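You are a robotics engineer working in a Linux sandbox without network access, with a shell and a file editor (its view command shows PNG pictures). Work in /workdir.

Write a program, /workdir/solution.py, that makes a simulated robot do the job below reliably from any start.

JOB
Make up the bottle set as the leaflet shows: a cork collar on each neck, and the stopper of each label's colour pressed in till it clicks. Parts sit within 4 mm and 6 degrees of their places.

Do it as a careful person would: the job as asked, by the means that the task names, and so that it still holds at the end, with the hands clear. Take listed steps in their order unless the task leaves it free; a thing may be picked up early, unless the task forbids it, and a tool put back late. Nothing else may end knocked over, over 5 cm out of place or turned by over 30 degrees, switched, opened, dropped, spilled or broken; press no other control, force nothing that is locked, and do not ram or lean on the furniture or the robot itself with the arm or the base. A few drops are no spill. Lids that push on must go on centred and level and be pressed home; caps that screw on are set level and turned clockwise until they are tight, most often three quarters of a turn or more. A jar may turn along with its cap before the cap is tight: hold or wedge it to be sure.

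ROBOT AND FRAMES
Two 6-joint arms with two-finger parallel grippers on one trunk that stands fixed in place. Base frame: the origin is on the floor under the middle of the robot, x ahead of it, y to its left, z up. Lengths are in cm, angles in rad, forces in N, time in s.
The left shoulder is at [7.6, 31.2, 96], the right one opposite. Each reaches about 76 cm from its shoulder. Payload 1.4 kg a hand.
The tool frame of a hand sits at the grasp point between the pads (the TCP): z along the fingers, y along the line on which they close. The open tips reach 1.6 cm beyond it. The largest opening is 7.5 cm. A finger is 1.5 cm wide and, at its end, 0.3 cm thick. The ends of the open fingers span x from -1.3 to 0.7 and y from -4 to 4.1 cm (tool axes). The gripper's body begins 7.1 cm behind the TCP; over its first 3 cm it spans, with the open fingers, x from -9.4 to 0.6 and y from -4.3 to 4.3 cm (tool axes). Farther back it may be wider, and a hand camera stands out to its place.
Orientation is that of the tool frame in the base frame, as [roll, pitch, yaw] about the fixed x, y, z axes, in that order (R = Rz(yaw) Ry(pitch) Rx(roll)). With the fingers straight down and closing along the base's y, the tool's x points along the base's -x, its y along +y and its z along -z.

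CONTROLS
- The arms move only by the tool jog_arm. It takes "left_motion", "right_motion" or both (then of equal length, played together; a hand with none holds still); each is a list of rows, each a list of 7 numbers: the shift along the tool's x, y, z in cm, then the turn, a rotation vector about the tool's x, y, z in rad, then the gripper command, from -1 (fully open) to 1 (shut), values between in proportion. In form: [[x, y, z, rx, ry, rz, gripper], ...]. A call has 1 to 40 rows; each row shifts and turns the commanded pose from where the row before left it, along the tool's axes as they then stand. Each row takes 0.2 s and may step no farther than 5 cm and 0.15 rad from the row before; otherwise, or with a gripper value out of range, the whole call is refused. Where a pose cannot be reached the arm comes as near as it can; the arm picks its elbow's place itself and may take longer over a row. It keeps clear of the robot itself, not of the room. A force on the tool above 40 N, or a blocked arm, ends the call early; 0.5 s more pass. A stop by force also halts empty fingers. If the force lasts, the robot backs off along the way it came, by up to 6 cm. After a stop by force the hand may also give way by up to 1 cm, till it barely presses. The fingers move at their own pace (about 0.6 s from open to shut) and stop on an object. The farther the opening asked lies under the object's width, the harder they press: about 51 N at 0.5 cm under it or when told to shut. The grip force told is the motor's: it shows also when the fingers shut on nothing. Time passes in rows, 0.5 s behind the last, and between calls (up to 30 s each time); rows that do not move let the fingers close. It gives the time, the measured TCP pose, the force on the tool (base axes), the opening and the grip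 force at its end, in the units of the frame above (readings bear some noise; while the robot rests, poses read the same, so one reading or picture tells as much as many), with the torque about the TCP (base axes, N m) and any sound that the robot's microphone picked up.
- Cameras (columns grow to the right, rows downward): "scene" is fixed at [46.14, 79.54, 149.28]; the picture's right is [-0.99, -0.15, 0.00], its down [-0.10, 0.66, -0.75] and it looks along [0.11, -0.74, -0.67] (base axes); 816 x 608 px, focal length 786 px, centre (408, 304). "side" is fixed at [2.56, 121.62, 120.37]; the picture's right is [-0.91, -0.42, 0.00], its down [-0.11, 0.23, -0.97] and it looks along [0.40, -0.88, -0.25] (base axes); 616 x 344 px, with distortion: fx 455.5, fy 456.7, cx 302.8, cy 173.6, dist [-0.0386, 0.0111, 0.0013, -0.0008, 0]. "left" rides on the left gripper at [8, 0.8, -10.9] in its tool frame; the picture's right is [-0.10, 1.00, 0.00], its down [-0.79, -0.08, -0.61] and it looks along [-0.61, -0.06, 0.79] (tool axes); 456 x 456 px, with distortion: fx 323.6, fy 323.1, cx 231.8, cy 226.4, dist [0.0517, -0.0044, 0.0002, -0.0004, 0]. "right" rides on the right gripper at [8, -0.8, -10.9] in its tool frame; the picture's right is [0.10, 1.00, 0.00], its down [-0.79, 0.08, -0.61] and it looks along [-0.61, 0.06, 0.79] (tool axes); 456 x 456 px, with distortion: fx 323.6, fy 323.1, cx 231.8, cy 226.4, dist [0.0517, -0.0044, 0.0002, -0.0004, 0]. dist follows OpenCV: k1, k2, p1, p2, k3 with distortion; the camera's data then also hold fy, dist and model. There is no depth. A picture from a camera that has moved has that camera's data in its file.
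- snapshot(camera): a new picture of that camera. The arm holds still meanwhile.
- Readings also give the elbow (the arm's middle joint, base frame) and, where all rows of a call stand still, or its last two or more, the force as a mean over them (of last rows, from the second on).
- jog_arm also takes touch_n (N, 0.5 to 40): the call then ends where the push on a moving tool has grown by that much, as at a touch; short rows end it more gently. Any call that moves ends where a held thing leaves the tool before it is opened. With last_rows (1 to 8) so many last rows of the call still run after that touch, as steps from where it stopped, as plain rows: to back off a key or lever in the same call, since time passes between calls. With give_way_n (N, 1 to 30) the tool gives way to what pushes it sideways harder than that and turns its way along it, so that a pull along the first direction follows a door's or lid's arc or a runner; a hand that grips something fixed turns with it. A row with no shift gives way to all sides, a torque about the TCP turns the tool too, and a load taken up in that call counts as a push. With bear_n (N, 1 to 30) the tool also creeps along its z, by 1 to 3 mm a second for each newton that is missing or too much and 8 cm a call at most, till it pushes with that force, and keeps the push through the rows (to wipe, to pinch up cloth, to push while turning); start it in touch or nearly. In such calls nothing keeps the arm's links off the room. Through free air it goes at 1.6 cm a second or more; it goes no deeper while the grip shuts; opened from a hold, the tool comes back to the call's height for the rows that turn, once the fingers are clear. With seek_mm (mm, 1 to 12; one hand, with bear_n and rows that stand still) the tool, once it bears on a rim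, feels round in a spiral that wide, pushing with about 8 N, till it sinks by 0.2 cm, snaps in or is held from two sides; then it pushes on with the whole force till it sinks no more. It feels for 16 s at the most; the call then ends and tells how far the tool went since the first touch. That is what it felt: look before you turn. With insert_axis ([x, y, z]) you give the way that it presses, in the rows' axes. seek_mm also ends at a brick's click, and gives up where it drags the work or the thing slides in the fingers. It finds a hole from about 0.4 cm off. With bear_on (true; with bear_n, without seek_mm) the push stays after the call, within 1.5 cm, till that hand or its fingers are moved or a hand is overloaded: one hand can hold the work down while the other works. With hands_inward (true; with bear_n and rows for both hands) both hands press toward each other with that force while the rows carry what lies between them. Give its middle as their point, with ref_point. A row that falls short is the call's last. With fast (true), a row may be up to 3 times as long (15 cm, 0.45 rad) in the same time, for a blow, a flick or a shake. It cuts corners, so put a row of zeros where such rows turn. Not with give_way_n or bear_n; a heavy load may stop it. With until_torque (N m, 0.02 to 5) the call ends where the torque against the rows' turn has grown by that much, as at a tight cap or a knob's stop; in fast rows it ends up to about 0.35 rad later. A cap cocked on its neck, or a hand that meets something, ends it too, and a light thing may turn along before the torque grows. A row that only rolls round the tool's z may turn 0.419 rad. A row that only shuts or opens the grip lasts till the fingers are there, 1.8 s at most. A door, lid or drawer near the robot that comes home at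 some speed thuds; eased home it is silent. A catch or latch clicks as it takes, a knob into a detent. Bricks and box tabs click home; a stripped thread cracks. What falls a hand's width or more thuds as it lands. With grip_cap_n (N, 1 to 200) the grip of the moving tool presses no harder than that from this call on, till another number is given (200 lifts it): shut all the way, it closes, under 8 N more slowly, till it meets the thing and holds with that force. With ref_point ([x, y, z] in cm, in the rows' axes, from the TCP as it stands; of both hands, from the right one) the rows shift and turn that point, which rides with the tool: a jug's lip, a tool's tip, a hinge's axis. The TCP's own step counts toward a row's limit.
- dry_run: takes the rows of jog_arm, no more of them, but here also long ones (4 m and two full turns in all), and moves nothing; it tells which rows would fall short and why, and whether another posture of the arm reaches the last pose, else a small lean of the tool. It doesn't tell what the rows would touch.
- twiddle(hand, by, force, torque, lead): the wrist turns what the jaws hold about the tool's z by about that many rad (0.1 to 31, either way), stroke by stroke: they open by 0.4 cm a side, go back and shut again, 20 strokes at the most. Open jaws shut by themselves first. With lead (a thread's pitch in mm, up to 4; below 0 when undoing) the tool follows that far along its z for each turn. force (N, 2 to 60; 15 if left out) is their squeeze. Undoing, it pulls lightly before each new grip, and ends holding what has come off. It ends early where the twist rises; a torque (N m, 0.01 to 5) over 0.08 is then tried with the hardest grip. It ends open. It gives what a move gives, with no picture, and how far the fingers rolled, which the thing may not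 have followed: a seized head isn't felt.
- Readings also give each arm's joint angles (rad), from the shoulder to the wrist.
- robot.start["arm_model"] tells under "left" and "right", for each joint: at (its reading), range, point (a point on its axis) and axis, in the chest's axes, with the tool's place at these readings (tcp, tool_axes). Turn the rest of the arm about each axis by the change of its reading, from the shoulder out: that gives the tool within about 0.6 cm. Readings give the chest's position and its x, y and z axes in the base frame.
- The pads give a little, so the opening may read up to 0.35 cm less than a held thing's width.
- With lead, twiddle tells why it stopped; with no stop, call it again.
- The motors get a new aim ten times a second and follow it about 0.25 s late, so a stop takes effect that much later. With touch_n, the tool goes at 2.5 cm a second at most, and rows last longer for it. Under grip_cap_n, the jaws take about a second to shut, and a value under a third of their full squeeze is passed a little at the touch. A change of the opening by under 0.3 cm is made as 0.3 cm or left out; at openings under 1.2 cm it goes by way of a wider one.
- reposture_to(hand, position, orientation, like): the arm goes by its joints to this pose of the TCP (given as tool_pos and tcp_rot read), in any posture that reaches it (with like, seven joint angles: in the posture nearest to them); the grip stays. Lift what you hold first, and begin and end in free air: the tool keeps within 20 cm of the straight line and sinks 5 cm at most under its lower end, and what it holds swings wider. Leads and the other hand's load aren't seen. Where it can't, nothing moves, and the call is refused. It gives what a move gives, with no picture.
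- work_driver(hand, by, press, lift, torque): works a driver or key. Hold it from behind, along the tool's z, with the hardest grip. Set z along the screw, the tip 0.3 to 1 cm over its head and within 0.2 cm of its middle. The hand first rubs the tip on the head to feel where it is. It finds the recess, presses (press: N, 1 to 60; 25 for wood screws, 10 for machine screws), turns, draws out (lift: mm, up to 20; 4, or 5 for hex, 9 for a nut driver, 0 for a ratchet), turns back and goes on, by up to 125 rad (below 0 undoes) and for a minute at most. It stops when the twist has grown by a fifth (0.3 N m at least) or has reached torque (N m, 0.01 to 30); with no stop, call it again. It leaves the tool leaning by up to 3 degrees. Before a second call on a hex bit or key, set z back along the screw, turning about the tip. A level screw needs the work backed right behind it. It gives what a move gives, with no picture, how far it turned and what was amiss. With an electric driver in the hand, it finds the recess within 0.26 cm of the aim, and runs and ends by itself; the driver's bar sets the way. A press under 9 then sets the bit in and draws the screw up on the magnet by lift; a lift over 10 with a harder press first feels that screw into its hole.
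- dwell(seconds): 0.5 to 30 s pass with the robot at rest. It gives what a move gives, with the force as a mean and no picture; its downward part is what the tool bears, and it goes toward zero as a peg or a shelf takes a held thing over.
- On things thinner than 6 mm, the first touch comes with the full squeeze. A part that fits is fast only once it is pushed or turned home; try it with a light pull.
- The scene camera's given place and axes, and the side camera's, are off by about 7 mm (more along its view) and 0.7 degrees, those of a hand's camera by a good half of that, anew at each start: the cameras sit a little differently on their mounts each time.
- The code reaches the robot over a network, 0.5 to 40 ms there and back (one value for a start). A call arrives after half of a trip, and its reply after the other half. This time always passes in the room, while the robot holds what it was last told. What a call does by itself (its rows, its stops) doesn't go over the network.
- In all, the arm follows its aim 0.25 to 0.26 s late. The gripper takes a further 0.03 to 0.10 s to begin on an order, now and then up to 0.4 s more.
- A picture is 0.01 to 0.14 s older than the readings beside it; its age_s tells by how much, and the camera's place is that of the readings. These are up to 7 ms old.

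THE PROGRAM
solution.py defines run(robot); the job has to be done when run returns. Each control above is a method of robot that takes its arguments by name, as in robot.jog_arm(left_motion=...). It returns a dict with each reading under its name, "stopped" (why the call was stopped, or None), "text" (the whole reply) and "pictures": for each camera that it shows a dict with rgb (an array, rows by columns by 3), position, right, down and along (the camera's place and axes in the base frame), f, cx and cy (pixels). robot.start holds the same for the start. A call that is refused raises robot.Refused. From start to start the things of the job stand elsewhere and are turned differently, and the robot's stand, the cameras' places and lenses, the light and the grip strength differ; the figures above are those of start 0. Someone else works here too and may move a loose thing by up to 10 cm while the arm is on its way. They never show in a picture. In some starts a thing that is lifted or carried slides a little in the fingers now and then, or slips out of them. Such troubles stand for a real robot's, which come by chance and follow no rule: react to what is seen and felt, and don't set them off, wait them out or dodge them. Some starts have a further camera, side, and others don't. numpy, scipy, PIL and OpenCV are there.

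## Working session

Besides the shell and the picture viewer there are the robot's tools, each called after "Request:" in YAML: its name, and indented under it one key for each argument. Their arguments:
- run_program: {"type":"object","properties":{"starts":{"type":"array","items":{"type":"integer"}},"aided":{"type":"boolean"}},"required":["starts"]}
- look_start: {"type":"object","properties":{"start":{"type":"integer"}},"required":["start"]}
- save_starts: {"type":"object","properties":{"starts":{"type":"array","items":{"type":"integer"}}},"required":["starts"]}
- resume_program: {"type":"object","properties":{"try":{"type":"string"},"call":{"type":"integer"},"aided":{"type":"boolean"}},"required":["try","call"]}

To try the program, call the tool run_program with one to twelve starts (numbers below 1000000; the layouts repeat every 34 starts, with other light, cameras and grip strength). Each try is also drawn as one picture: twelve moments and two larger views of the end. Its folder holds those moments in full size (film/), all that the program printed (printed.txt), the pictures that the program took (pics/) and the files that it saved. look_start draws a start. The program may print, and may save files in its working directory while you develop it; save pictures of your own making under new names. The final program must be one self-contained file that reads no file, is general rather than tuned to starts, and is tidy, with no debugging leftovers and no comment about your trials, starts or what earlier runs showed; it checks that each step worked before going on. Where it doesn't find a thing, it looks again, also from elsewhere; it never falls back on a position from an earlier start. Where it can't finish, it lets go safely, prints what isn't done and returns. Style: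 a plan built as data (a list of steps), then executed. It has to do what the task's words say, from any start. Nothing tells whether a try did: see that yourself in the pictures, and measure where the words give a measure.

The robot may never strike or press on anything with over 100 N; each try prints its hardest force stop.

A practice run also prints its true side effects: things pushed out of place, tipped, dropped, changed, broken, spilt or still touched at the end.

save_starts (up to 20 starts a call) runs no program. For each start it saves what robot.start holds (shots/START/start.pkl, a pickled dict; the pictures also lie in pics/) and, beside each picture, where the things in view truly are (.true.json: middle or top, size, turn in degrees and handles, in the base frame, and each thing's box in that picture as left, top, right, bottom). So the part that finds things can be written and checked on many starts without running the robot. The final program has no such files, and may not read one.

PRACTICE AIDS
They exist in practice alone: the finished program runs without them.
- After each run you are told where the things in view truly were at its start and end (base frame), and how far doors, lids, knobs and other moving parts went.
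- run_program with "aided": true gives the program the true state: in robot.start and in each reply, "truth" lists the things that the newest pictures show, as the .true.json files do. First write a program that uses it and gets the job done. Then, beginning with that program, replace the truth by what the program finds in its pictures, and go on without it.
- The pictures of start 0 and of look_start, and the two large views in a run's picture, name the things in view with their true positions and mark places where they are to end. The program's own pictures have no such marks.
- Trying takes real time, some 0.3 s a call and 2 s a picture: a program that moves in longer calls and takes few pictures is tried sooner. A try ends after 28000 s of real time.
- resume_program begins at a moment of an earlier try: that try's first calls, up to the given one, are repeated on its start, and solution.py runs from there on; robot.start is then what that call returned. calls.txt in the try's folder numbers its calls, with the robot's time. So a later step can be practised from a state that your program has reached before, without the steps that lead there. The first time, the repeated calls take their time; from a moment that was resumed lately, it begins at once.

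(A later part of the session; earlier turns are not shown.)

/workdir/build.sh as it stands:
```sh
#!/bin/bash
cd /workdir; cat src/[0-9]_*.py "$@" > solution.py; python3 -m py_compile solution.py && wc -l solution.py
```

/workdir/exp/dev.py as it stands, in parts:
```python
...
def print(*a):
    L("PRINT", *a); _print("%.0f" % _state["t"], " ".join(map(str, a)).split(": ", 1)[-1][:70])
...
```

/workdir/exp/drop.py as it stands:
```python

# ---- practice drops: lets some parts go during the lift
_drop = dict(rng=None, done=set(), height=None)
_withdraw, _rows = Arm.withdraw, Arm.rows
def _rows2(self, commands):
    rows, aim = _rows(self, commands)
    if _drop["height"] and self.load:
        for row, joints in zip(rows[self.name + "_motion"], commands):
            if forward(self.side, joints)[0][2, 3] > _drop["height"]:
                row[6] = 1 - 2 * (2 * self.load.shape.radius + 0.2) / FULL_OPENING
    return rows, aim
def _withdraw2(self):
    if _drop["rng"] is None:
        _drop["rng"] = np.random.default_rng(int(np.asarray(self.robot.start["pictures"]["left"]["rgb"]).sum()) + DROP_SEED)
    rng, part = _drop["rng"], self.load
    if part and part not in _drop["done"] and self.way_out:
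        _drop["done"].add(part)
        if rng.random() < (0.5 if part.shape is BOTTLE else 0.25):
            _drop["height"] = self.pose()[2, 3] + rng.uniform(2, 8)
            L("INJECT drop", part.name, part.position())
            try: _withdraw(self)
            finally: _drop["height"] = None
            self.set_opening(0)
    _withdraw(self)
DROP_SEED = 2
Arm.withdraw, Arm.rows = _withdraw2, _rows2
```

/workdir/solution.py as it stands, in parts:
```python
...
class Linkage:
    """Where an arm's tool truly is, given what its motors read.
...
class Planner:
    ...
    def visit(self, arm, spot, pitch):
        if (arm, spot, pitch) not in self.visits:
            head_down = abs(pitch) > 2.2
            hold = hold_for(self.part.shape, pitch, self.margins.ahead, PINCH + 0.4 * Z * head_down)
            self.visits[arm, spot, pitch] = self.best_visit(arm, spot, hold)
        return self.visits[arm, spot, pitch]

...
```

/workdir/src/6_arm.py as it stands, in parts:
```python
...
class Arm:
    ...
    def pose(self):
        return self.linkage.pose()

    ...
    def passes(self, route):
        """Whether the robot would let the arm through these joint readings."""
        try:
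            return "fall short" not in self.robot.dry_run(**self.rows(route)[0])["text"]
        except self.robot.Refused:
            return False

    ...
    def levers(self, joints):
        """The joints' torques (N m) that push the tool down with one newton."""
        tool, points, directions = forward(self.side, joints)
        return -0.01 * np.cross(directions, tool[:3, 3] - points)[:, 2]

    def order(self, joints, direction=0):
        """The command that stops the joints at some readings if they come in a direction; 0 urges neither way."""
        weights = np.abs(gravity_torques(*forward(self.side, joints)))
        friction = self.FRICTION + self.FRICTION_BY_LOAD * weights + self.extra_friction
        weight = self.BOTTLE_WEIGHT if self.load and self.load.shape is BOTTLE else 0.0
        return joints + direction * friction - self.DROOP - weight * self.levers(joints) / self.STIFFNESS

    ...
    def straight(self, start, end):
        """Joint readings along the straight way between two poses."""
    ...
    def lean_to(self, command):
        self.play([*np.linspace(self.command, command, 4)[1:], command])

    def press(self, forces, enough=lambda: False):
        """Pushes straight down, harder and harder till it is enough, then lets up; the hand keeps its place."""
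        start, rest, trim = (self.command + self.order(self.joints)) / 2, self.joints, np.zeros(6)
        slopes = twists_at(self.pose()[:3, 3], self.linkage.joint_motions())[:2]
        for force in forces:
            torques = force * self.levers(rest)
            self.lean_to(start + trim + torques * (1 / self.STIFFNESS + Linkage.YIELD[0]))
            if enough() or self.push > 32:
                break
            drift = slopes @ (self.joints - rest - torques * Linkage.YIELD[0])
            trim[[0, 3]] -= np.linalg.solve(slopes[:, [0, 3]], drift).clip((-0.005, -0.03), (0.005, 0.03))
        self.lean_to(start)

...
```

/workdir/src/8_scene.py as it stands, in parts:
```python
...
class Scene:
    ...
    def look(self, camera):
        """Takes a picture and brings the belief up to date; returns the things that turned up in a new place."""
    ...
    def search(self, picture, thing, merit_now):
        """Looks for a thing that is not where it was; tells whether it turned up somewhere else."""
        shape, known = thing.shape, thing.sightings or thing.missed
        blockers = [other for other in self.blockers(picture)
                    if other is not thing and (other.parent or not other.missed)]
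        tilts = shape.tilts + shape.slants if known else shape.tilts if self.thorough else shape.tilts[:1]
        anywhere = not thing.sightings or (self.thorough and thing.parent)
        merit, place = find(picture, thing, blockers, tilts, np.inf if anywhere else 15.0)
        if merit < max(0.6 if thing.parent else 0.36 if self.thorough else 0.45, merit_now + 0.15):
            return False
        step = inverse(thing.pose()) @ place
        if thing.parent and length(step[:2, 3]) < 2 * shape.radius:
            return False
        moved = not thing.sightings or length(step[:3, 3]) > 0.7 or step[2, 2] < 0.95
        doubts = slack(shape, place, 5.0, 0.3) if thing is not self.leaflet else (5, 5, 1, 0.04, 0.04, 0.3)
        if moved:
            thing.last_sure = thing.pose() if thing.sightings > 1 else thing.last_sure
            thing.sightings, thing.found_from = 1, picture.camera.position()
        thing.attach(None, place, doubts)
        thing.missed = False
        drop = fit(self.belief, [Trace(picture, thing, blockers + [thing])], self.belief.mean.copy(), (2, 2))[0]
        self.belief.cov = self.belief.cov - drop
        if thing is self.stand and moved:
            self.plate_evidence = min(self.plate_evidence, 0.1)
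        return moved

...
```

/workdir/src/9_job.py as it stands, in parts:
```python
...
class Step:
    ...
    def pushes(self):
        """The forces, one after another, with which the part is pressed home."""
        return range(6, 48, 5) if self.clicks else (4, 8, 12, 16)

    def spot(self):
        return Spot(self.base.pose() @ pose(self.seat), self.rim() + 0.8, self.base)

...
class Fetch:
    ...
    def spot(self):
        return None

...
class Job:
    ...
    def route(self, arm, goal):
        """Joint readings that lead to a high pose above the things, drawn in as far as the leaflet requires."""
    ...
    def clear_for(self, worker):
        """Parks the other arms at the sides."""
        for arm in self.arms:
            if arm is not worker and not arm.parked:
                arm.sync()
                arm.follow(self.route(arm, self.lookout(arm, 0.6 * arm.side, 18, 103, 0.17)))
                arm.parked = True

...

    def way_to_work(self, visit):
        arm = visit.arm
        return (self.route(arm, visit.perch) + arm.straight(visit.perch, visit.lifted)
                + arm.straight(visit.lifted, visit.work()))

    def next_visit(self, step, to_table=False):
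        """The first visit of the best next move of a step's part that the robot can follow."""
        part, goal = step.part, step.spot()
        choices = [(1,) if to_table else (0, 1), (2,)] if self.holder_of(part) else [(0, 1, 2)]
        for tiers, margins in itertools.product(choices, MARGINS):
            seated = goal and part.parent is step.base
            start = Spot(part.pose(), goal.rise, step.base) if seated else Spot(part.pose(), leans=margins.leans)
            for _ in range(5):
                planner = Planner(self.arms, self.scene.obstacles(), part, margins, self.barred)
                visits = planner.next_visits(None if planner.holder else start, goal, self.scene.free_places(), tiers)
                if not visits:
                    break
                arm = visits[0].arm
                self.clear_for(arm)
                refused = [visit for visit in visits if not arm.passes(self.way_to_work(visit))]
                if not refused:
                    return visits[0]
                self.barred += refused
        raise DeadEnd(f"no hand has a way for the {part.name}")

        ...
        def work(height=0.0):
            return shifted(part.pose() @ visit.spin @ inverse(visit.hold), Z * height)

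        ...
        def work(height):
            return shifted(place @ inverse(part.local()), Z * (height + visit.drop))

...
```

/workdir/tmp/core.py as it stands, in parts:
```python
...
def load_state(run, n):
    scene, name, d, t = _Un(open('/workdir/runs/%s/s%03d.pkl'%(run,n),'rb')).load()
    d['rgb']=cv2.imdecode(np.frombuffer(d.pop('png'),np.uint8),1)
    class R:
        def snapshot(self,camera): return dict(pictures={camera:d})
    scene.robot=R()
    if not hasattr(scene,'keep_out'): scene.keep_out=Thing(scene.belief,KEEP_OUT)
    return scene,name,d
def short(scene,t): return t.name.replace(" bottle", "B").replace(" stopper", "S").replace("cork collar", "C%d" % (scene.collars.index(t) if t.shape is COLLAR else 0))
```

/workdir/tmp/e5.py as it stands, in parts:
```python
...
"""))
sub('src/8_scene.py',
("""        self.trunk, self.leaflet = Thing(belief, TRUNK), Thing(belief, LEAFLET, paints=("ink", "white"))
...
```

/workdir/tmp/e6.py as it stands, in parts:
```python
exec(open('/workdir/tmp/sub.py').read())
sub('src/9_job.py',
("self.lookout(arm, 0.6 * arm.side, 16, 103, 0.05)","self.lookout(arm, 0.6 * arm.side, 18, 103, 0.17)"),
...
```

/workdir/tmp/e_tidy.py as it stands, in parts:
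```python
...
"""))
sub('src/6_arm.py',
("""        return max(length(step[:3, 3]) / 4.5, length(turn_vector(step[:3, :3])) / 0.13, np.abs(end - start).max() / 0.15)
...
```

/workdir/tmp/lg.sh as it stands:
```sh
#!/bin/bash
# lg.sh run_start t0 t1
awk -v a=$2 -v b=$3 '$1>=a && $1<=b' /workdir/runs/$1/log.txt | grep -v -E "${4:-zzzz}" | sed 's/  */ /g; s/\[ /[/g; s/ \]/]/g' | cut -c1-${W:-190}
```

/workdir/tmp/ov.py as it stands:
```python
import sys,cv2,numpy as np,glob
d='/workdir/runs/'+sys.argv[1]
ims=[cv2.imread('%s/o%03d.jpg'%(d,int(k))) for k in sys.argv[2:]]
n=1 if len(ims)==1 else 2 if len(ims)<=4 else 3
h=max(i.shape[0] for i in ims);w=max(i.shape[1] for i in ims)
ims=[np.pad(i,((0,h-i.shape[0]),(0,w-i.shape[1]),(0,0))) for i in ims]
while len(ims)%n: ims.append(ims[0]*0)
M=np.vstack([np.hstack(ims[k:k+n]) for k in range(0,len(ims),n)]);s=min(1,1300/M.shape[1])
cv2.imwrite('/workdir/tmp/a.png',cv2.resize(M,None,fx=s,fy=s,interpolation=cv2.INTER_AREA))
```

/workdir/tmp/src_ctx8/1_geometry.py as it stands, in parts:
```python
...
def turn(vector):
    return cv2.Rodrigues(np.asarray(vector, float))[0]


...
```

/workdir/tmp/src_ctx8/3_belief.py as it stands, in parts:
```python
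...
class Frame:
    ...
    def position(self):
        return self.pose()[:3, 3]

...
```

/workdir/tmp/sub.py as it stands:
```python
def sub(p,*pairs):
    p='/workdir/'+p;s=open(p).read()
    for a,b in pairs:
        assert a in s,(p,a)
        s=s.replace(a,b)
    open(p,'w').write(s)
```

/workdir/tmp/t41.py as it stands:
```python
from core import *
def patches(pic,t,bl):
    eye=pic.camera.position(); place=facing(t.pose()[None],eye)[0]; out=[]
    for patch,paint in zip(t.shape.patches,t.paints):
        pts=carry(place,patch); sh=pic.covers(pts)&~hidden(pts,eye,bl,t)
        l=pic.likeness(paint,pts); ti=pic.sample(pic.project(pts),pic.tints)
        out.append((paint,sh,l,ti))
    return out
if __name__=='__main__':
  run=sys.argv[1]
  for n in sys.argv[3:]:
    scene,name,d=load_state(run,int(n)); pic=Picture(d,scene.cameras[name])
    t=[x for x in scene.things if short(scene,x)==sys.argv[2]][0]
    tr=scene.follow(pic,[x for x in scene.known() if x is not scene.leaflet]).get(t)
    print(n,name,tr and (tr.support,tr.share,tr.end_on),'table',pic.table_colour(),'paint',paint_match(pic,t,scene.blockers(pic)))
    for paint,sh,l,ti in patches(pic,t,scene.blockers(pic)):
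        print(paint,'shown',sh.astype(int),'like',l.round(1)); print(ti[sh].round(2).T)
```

```bash
cd /workdir; cat > /tmp/e.py <<'E'
exec(open('/workdir/tmp/sub.py').read())
sub('src/6_arm.py',
('''    def order(self, joints, direction=0):''','''    def overreach(self, joints, force):
        """How far beyond some readings the command must lie to push down with a force."""
        return force * self.levers(joints) * (1 / self.STIFFNESS + Linkage.YIELD[0])

    def order(self, joints, direction=0):'''),
("""            torques = force * self.levers(rest)
            self.lean_to(start + trim + torques * (1 / self.STIFFNESS + Linkage.YIELD[0]))
""","""            self.lean_to(start + trim + self.overreach(rest, force))
"""),
("(self.joints - rest - torques * Linkage.YIELD[0])","(self.joints - rest - force * self.levers(rest) * Linkage.YIELD[0])"))
sub('src/9_job.py',
('''    def way_to_work(self, visit):
        arm = visit.arm
        return (self.route(arm, visit.perch) + arm.straight(visit.perch, visit.lifted)
                + arm.straight(visit.lifted, visit.work()))
''','''    def allowed(self, visit, step):
        """Whether the robot would let the arm down to its work, and let it press there."""
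        arm, force = visit.arm, 0.6 * max(step.pushes()) if visit.spot.base else 0.0
        way = [*self.route(arm, visit.perch), *arm.straight(visit.perch, visit.lifted),
               *arm.straight(visit.lifted, visit.work())]
        return arm.passes(way + [way[-1] + arm.overreach(way[-1], force)])
'''),
("""                arm = visits[0].arm
                self.clear_for(arm)
                refused = [visit for visit in visits if not arm.passes(self.way_to_work(visit))]
""","""                self.clear_for(visits[0].arm)
                refused = [visit for visit in visits if not self.allowed(visit, step)]
"""))
E
python3 /tmp/e.py; ./build.sh; awk 'length>120' solution.py; grep -n "joints allow\|out of reach" runs/028_start71/log.txt | head; W=200 tmp/lg.sh 028_start71 0 2000 | grep -B6 -A3 "cannot reach"; W=200 tmp/lg.sh 028_start68 0 2000 | grep -B9 -A1 "did not get down"
```

```text
2044 solution.py
 166.3 VISIT stand the blue bottle in its hole left take pitch 20 cost 0.0 drop 0.0 open 6.4 ahead 0.0 lean 0 at [59.6 16.27 74.] q [0.25 1.02 1. 0.69 1.56 0.13] cpu 38
 169.8 DOUBT clear bottle
 169.8 look 25 left blueB:0.85 clearB:0.52 C0:0.83 C2:0.86 
 172.9 glide err [-0.09 0.06 -0.23] 0.2deg F [1.7 -0.8 2.]
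 172.9 DOUBT 1 [0.25 1.01 1. 0.7 1.56 0.13]
 172.9 look 26 left blueB:0.64 
 172.9 PRINT stand the blue bottle in its hole: the left arm cannot reach there
 176.0 set_opening off F [0. -0.1 2.9] c-q [-5 28 2 -2 -7 -8] arg 6.4 w 6.4
 178.6 glide err [-0. 0.29 -0.13] 0.2deg F [-0.7 1.6 -2.5]
 179.7 set_opening off F [0.4 -0.7 -0.9] c-q [-1 -9 -3 9 8 6] arg 5.32 w 5.32
 39.9 SURVEY plate 1.83 stand yaw -87 stand[56.28 14.15]*4 holder[55.13 -8.37]*4 leaflet[76.6 20.93]*1 greenB[66.68 22.26]*4 brownB[46.88 16.19]*4 blueB[61.4 39.]*3 clearB[47.86 25.11]*3 redS[43.29 8.
 39.9 VISIT bring the cork collar nearer right take pitch 53 cost 3.0 drop 0.0 open 5.1 ahead 0.9 lean 0 at [73.65 -11.65 74.] q [0.28 1.54 0.44 0.31 1.65 0.12] cpu 19
 46.5 look 6 right whiteS:0.58 C0:0.81 
 51.6 glide err [0.58 0.71 1.46] 2.4deg F [-11.1 -2. 4.9]
 51.6 DOUBT -1 [0.28 1.48 0.48 0.27 1.66 0.12]
 51.6 look 7 right C0:0.49 
 53.4 glide err [0.14 0.32 0.39] 0.7deg F [-6. -0.3 2.8]
 54.5 glide err [0.27 0.32 0.45] 0.6deg F [-8.9 -1.5 2.3]
 55.8 glide err [0.31 0.33 0.55] 1.0deg F [9.5 2.5 -2.1]
 55.8 PRINT bring the cork collar nearer: the hand did not get down to the cork collar
 56.9 set_opening off F [2.4 1.4 1.9] c-q [-6 -8 8 10 8 6] arg 7.5 w 7.5
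--
 419.3 glide err [-0.02 -0.27 -0.18] 0.4deg F [7. -3.1 1.]
 419.3 look 61 left greenB:0.65 brownB:0.78 blueB:0.88 clearB:0.75 C1:0.87 C2:0.72 C3:0.79 
 430.1 VISIT put a collar on the green bottle right take pitch 45 cost 1.6 drop 0.0 open 6.3 ahead -0.0 lean 10 at [57.18 -14.84 76.05] q [-0.03 1.26 1.05 0.73 0.79 1.61] cpu 80
 434.4 look 62 right holder:0.94 yellowS:0.56 C0:0.58 
 437.4 glide err [0.15 0.01 0.5] 0.4deg F [-7.6 -0.9 4.2]
 437.4 look 63 right holder:0.92 C0:0.58 
 438.8 glide err [0.21 0.05 0.93] 0.9deg F [-11.6 1.1 6.9]
 439.9 glide err [0.16 0. 0.98] 0.8deg F [-1.3 -2.3 8.4]
 441.0 glide err [0.17 -0.01 0.97] 0.8deg F [-3.1 -0.1 8.9]
 441.0 PRINT put a collar on the green bottle: the hand did not get down to the cork collar
 442.2 set_opening off F [-0.4 0.2 -2.5] c-q [-7 -10 -13 13 10 3] arg 6.3 w 6.28
```

```bash
cd /workdir/tmp; export OMP_NUM_THREADS=1 OPENBLAS_NUM_THREADS=1; cat > t43.py <<'E'
from core import *
scene,name,d=load_state(sys.argv[1],int(sys.argv[2])); t=[x for x in scene.things if short(scene,x)==sys.argv[3]][0]
print(t.pose()); print(scene.look(name)); print(t.pose(),t.missed,t.sightings)
E
python3 t43.py 028_start71 26 blueB; cd ..; W=200 tmp/lg.sh 028_start68 55 140 'set_opening|lean_to| hold '; python3 tmp/ov.py 028_start68 6 7 8 9
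```

```text
[[ 1.     0.     0.    59.619]
 [ 0.     1.     0.    16.269]
 [ 0.     0.     1.    74.   ]
 [ 0.     0.     0.     1.   ]]
[]
[[-1.    -0.01   0.005 59.795]
 [ 0.01  -1.    -0.001 16.255]
 [ 0.005 -0.001  1.    73.903]
 [ 0.     0.     0.     1.   ]] False 14
 55.8 glide err [0.31 0.33 0.55] 1.0deg F [9.5 2.5 -2.1]
 55.8 PRINT bring the cork collar nearer: the hand did not get down to the cork collar
 62.8 glide err [0.03 -0.25 -0.16] 0.6deg F [5.9 1.3 -0.3]
 62.8 VISIT bring the cork collar nearer right take pitch 54 cost 5.2 drop 0.0 open 4.9 ahead 1.7 lean 0 at [73.66 -11.62 74.] q [0.2 1.46 0.58 0.24 1.31 -0.14] cpu 23
 68.3 look 8 right holder:0.92 greenB:0.76 blackS:0.60 C0:0.80 
 73.0 glide err [0.3 -0.34 0.52] 1.0deg F [-6.1 -2.3 2.7]
 73.0 look 9 right C0:0.55 
 74.4 glide err [0.17 -0.17 0.16] 0.4deg F [-13.1 -4.3 2.4]
 80.1 glide err [0.02 0.3 0.1] 0.6deg F [6.3 1.2 -1.7]
 80.1 look 10 right C0:0.46 holder:0.94 greenB:0.69 blackS:0.62 
 80.1 VISIT bring the cork collar nearer right held pitch 62 cost 1.2 drop 0.0 open 6.3 ahead 1.2 lean 10 at [57. -14.35 76.05] q [0.05 1.1 1.15 0.75 1.09 1.68] cpu 26
 89.1 look 11 right C0:0.48 holder:0.95 whiteS:0.59 yellowS:0.55 C1:0.77 C2:0.75 C3:0.81 
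 97.9 glide err [0.01 -0.4 -0.04] 0.4deg F [-9.4 -1.3 1.4]
 97.9 look 12 right C0:0.43 holder:0.94 C1:0.77 
 99.4 glide err [0.14 -0.26 0.63] 0.3deg F [-3.3 -2. 5.4]
 107.2 glide err [-0.2 0.26 -0.4] 0.5deg F [-2.1 2. -3.2]
 107.2 look 13 right holder:0.96 whiteS:0.68 yellowS:0.62 C0:0.57 C1:0.75 C2:0.75 C3:0.81 
 117.3 look 14 left stand:0.93 holder:0.96 greenB:0.93 brownB:0.90 blueB:0.93 clearB:0.79 redS:0.65 blackS:0.84 whiteS:0.66 C0:0.87 C1:0.88 C2:0.72 
 117.3 VISIT stand the clear bottle in its hole left take pitch 30 cost 0.0 drop 0.0 open 6.4 ahead -0.0 lean 0 at [47.8 25.26 74.] q [0.1 0.5 2. 0.14 1.53 -0.02] cpu 39
 123.8 look 15 left stand:0.91 holder:0.82 greenB:0.90 brownB:0.87 blueB:0.89 clearB:0.75 redS:0.80 blackS:0.78 
 126.8 glide err [-0.35 0.37 -0.13] 0.6deg F [-2. 1.2 3.3]
 126.8 look 16 left brownB:0.77 blueB:0.69 clearB:0.77 
 128.3 glide err [-0.11 0.17 -0.01] 0.4deg F [-2.1 1.8 2.]
 132.2 glide err [-0.18 -0.01 -0.16] 0.3deg F [-1.2 -0.3 -5.8]
 132.2 look 17 left clearB:0.78 stand:0.90 holder:0.74 brownB:0.86 blueB:0.87 redS:0.80 
 132.2 VISIT stand the clear bottle in its hole left held pitch 29 cost 0.0 drop 0.0 open 6.4 ahead 0.1 lean 0 at [56.74 2.92 74.8] q [0.49 1.05 0.98 0.62 1.56 0.05] cpu 41
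 136.0 look 18 left clearB:0.84 holder:0.91 blackS:0.86 whiteS:0.63 C0:0.80 C1:0.82 C2:0.84 
 138.7 glide err [-0.47 -0.02 -0.2] 0.7deg F [-5.7 3.2 0.1] off [-0.04 -0.54 2.79]
 138.7 look 19 left clearB:0.84 holder:0.86 blackS:0.80 whiteS:0.63 C0:0.85 
```

View /workdir/tmp/a.png

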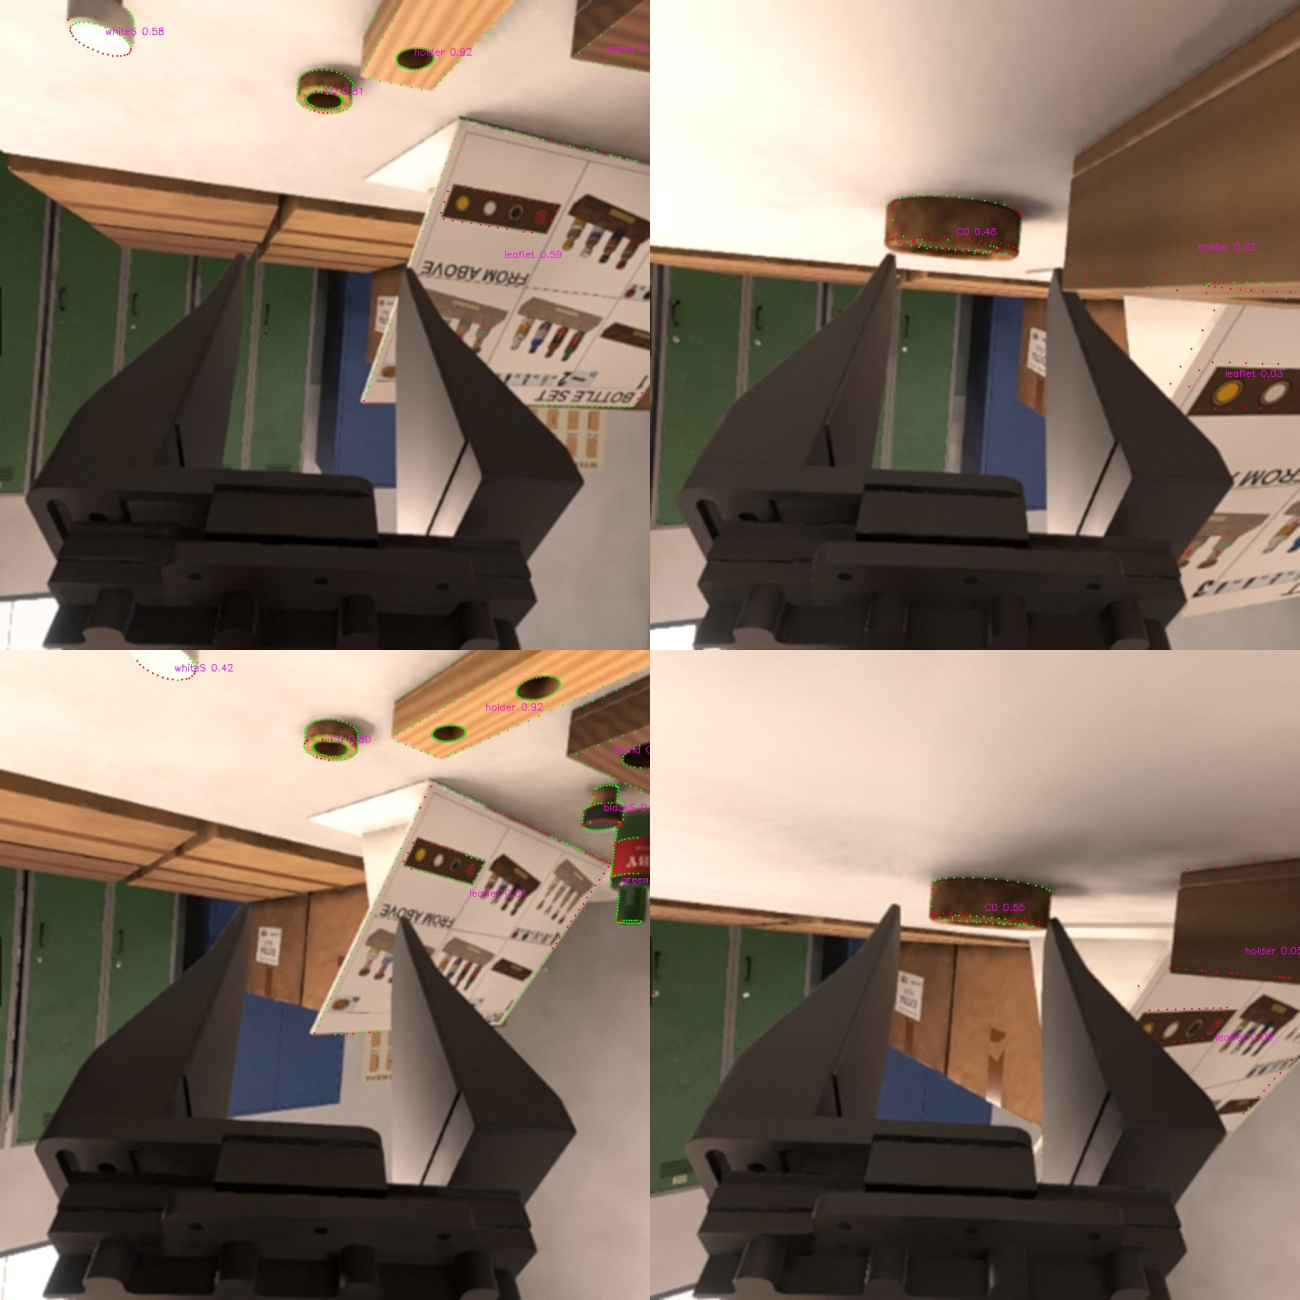

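```bash
cd /workdir; cat > /tmp/e.py <<'E'
exec(open('/workdir/tmp/sub.py').read())
sub('src/8_scene.py',
("""            thing.sightings, thing.found_from = 1, picture.camera.position()
""","""            thing.sightings, thing.found_from = 1, picture.camera.position()
        elif shape.walls:
            place = place @ pose(rotation=turn(Z * np.arctan2(step[0, 1], step[0, 0])))  # keeps planned grips valid
"""))
E
python3 /tmp/e.py; cd tmp; export OMP_NUM_THREADS=1 OPENBLAS_NUM_THREADS=1; python3 t43.py 028_start71 26 blueB | tail -4; python3 t41.py 028_start97 redS 160 163 | grep right; cat t36.py; cd ..
```

```text
[[ 1.     0.     0.005 59.794]
 [ 0.     1.    -0.001 16.255]
 [-0.005  0.001  1.    73.903]
 [ 0.     0.     0.     1.   ]] False 14
160 right (np.float64(0.5963900936126457), np.float64(1.0), np.False_) table [146.697 143.305 137.476] paint 0.6205103
163 right (np.float64(0.6134459011369645), np.float64(1.0), np.False_) table [147.201 144.384 138.653] paint 0.67299044
exec(open('/workdir/tmp/core.py').read())
for sh in (BOTTLE,COLLAR,STOPPER): print(sh.name,[round(float(carry(sh.resting(t,0),Z*sh.height/2)[2]),2) for t in sh.tilts])
_f=find
def find(p,t,*a):
    m,pl=_f(p,t,*a); print('   find',t.name,'%.2f'%m,None if pl is None else (carry(pl,Z*t.shape.height/2),round(np.degrees(np.arccos(pl[2,2])))));return m,pl
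for n in map(int,sys.argv[2:]):
    scene,name,d=load_state(sys.argv[1],n); print(n,name,scene.thorough); scene.look(name)
```

```bash
cd /workdir/tmp; export OMP_NUM_THREADS=1 OPENBLAS_NUM_THREADS=1; python3 t36.py 028_start97 158 164 165 166 167 168 169 170 | tr -s ' ' | tr '\n' ' ' | fold -w 220; echo; awk '$2=="look" && $1>900 && $1<1245 {print $1,$3,$4}' ../runs/028_start91/log.txt | tr '\n' '|'; echo; awk '$2=="look" && $1>900 && $1<1245' ../runs/028_start91/log.txt | grep -o "^ *[0-9.]* look [0-9]* \|blueB[^ ]*\|NEW.*" | tr '\n' ' ' | cut -c1-1500
```

```text
bottle [79.6, 76.12] collar [74.65, 76.05] stopper [75.7, 75.37, 75.55, 75.7] 158 right False  find red stopper 0.45 (array([ 29.897, -24.758, 75.7 ]), 0) 164 right True  find red stopper 0.20 (array([42.855, 14.254, 78.
555]), 90) 165 right True  find red stopper 0.22 (array([ 29.903, -24.86 , 75.7 ]), 0) 166 right True  find red stopper 0.10 (array([ 23.76 , -45.456, 76.245]), 156) 167 right True  find red stopper 0.00 (array([ 82.4 , 
-34.4 , 75.555]), 90) 168 right True  find red stopper 0.32 (array([43.265, -9.888, 78.1 ]), 180) 169 right True  find red stopper 0.20 (array([39.679, 14.775, 78.7 ]), 0) 170 right True  find red stopper 0.22 (array([22
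.993, 19.459, 78.372]), 71) 
908.8 122 right|911.6 123 right|921.0 124 right|926.3 125 right|928.8 126 right|940.4 127 right|947.8 128 scene|966.5 129 right|972.8 130 right|976.5 131 right|983.0 132 right|988.8 133 right|997.9 134 right|1022.5 135 right|1040.4 136 left|1051.3 137 left|1065.0 138 scene|1078.7 139 right|1095.1 140 left|1107.0 141 left|1118.4 142 left|1132.0 143 scene|1145.4 144 right|1162.4 145 left|1174.4 146 left|1185.4 147 left|1199.0 148 scene|1212.4 149 right|1229.2 150 left|1241.1 151 left|
 908.8 look 122   911.6 look 123   921.0 look 124   926.3 look 125   928.8 look 126   940.4 look 127   947.8 look 128  blueB:0.09! NEW yellowS[ 43.64 -38.71  75.37]tilt71  966.5 look 129   972.8 look 130   976.5 look 131   983.0 look 132   988.8 look 133   997.9 look 134  1022.5 look 135  blueB:0.19! 1040.4 look 136  blueB:0.10! 1051.3 look 137  blueB:0.09! 1065.0 look 138  blueB:0.10! 1078.7 look 139  blueB:0.05! 1095.1 look 140  blueB:0.14! 1107.0 look 141  blueB:0.09! 1118.4 look 142  blueB:0.09! 1132.0 look 143  blueB:0.10! 1145.4 look 144  blueB:0.05! 1162.4 look 145  blueB:0.10! 1174.4 look 146  blueB:0.10! 1185.4 look 147  blueB:0.08! 1199.0 look 148  blueB:0.08! 1212.4 look 149  blueB:0.08! 1229.2 look 150  blueB:0.11! 1241.1 look 151  blueB:0.09! 
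```

```bash
cd /workdir/tmp; export OMP_NUM_THREADS=1 OPENBLAS_NUM_THREADS=1; time python3 t36.py 028_start91 135 136 137 138 139 140 | grep -v "cork collar" | tr -s ' ' | tr '\n' ' ' | fold -w 220; echo; cd ..; python3 tmp/ov.py 028_start91 136 137 138 140
```

```text
bottle [79.6, 76.12] collar [74.65, 76.05] stopper [75.7, 75.37, 75.55, 75.7] 135 right False  find blue bottle 0.16 (array([31.145, 15.661, 77.831]), 125) 136 left False  find blue bottle 0.13 (array([31.915, -2.957, 79
.12 ]), 90) 137 left False  find blue bottle 0.16 (array([31.878, -2.972, 79.12 ]), 90) 138 scene True  find blue bottle 0.80 (array([40.599, 31.763, 76.12 ]), 90) 139 right True  find blue bottle 0.52 (array([40.536, 31
.822, 76.12 ]), 90) 140 left True  find blue bottle 0.50 (array([38.961, 32.367, 76.12 ]), 90) 
real	0m41.353s
user	0m41.058s
sys	0m0.439s
```

View /workdir/tmp/a.png

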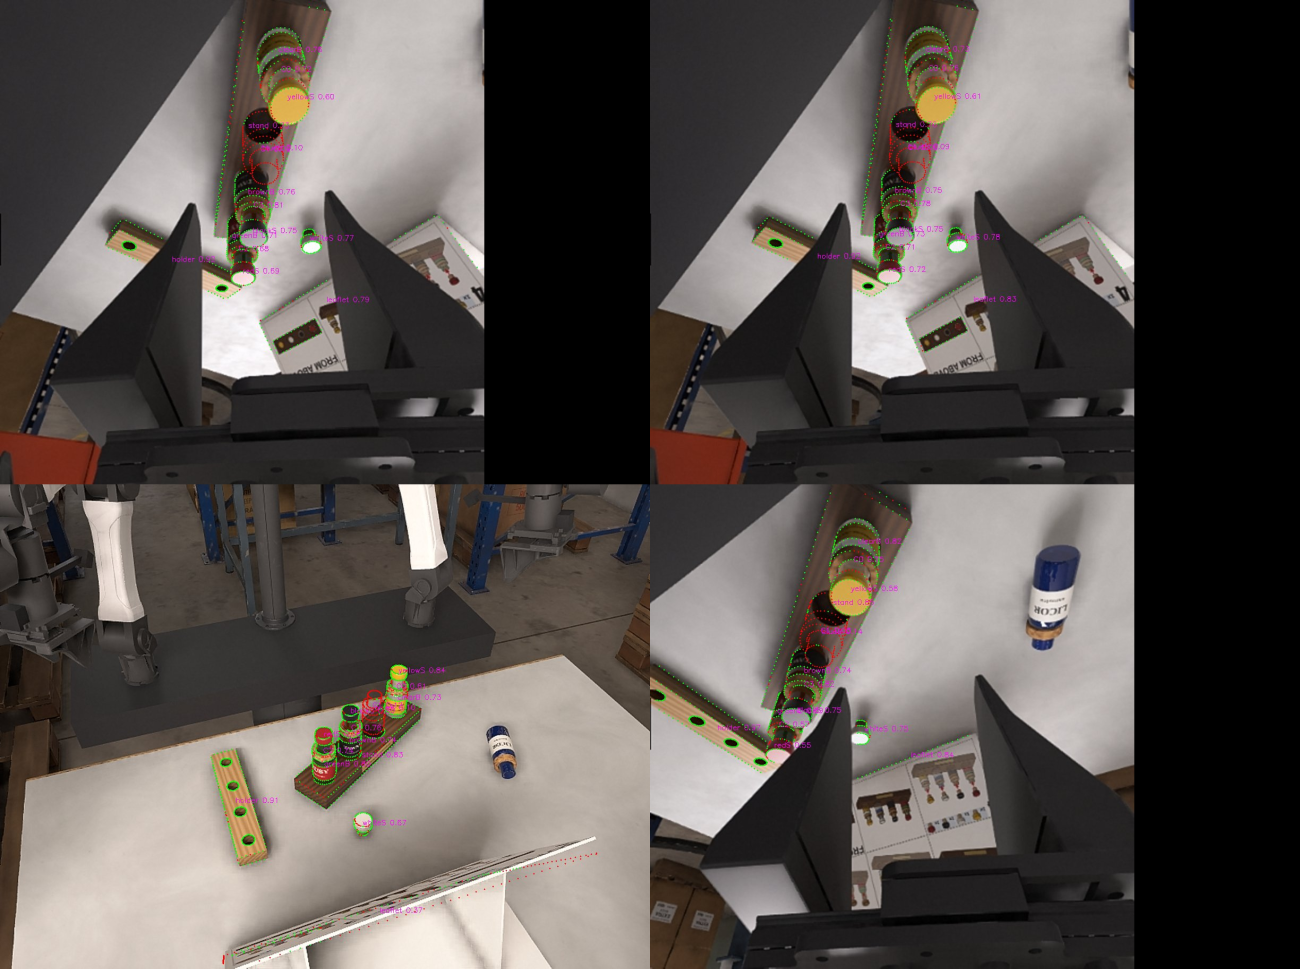

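```bash
cd /workdir; sed -i 's/^DROP_SEED = 2/DROP_SEED = 3/' exp/drop.py; ./build.sh exp/dev.py exp/drop.py; python3 -m py_compile solution.py; cat tmp/sum.py
```

```text
2185 solution.py
import sys,glob,re
for d in sorted(glob.glob('/workdir/runs/%s_start*'%sys.argv[1]), key=lambda s:int(s.split('start')[-1])):
    try: L=open(d+'/log.txt').read().splitlines()
    except Exception: continue
    n=lambda k:sum(k in l for l in L)
    print(d.split('/')[-1], 'visits',n('VISIT'),'sinks',n(' sink '),'doubt',n('DOUBT'),'looks',n(' look '),'end',L[-1][:6] if 'END' not in ''.join(L[-4:]) else [l for l in L if 'END' in l][0][:6])
    for l in L:
        if 'PRINT' in l: print('    ',l.replace('PRINT','')[:130])
```

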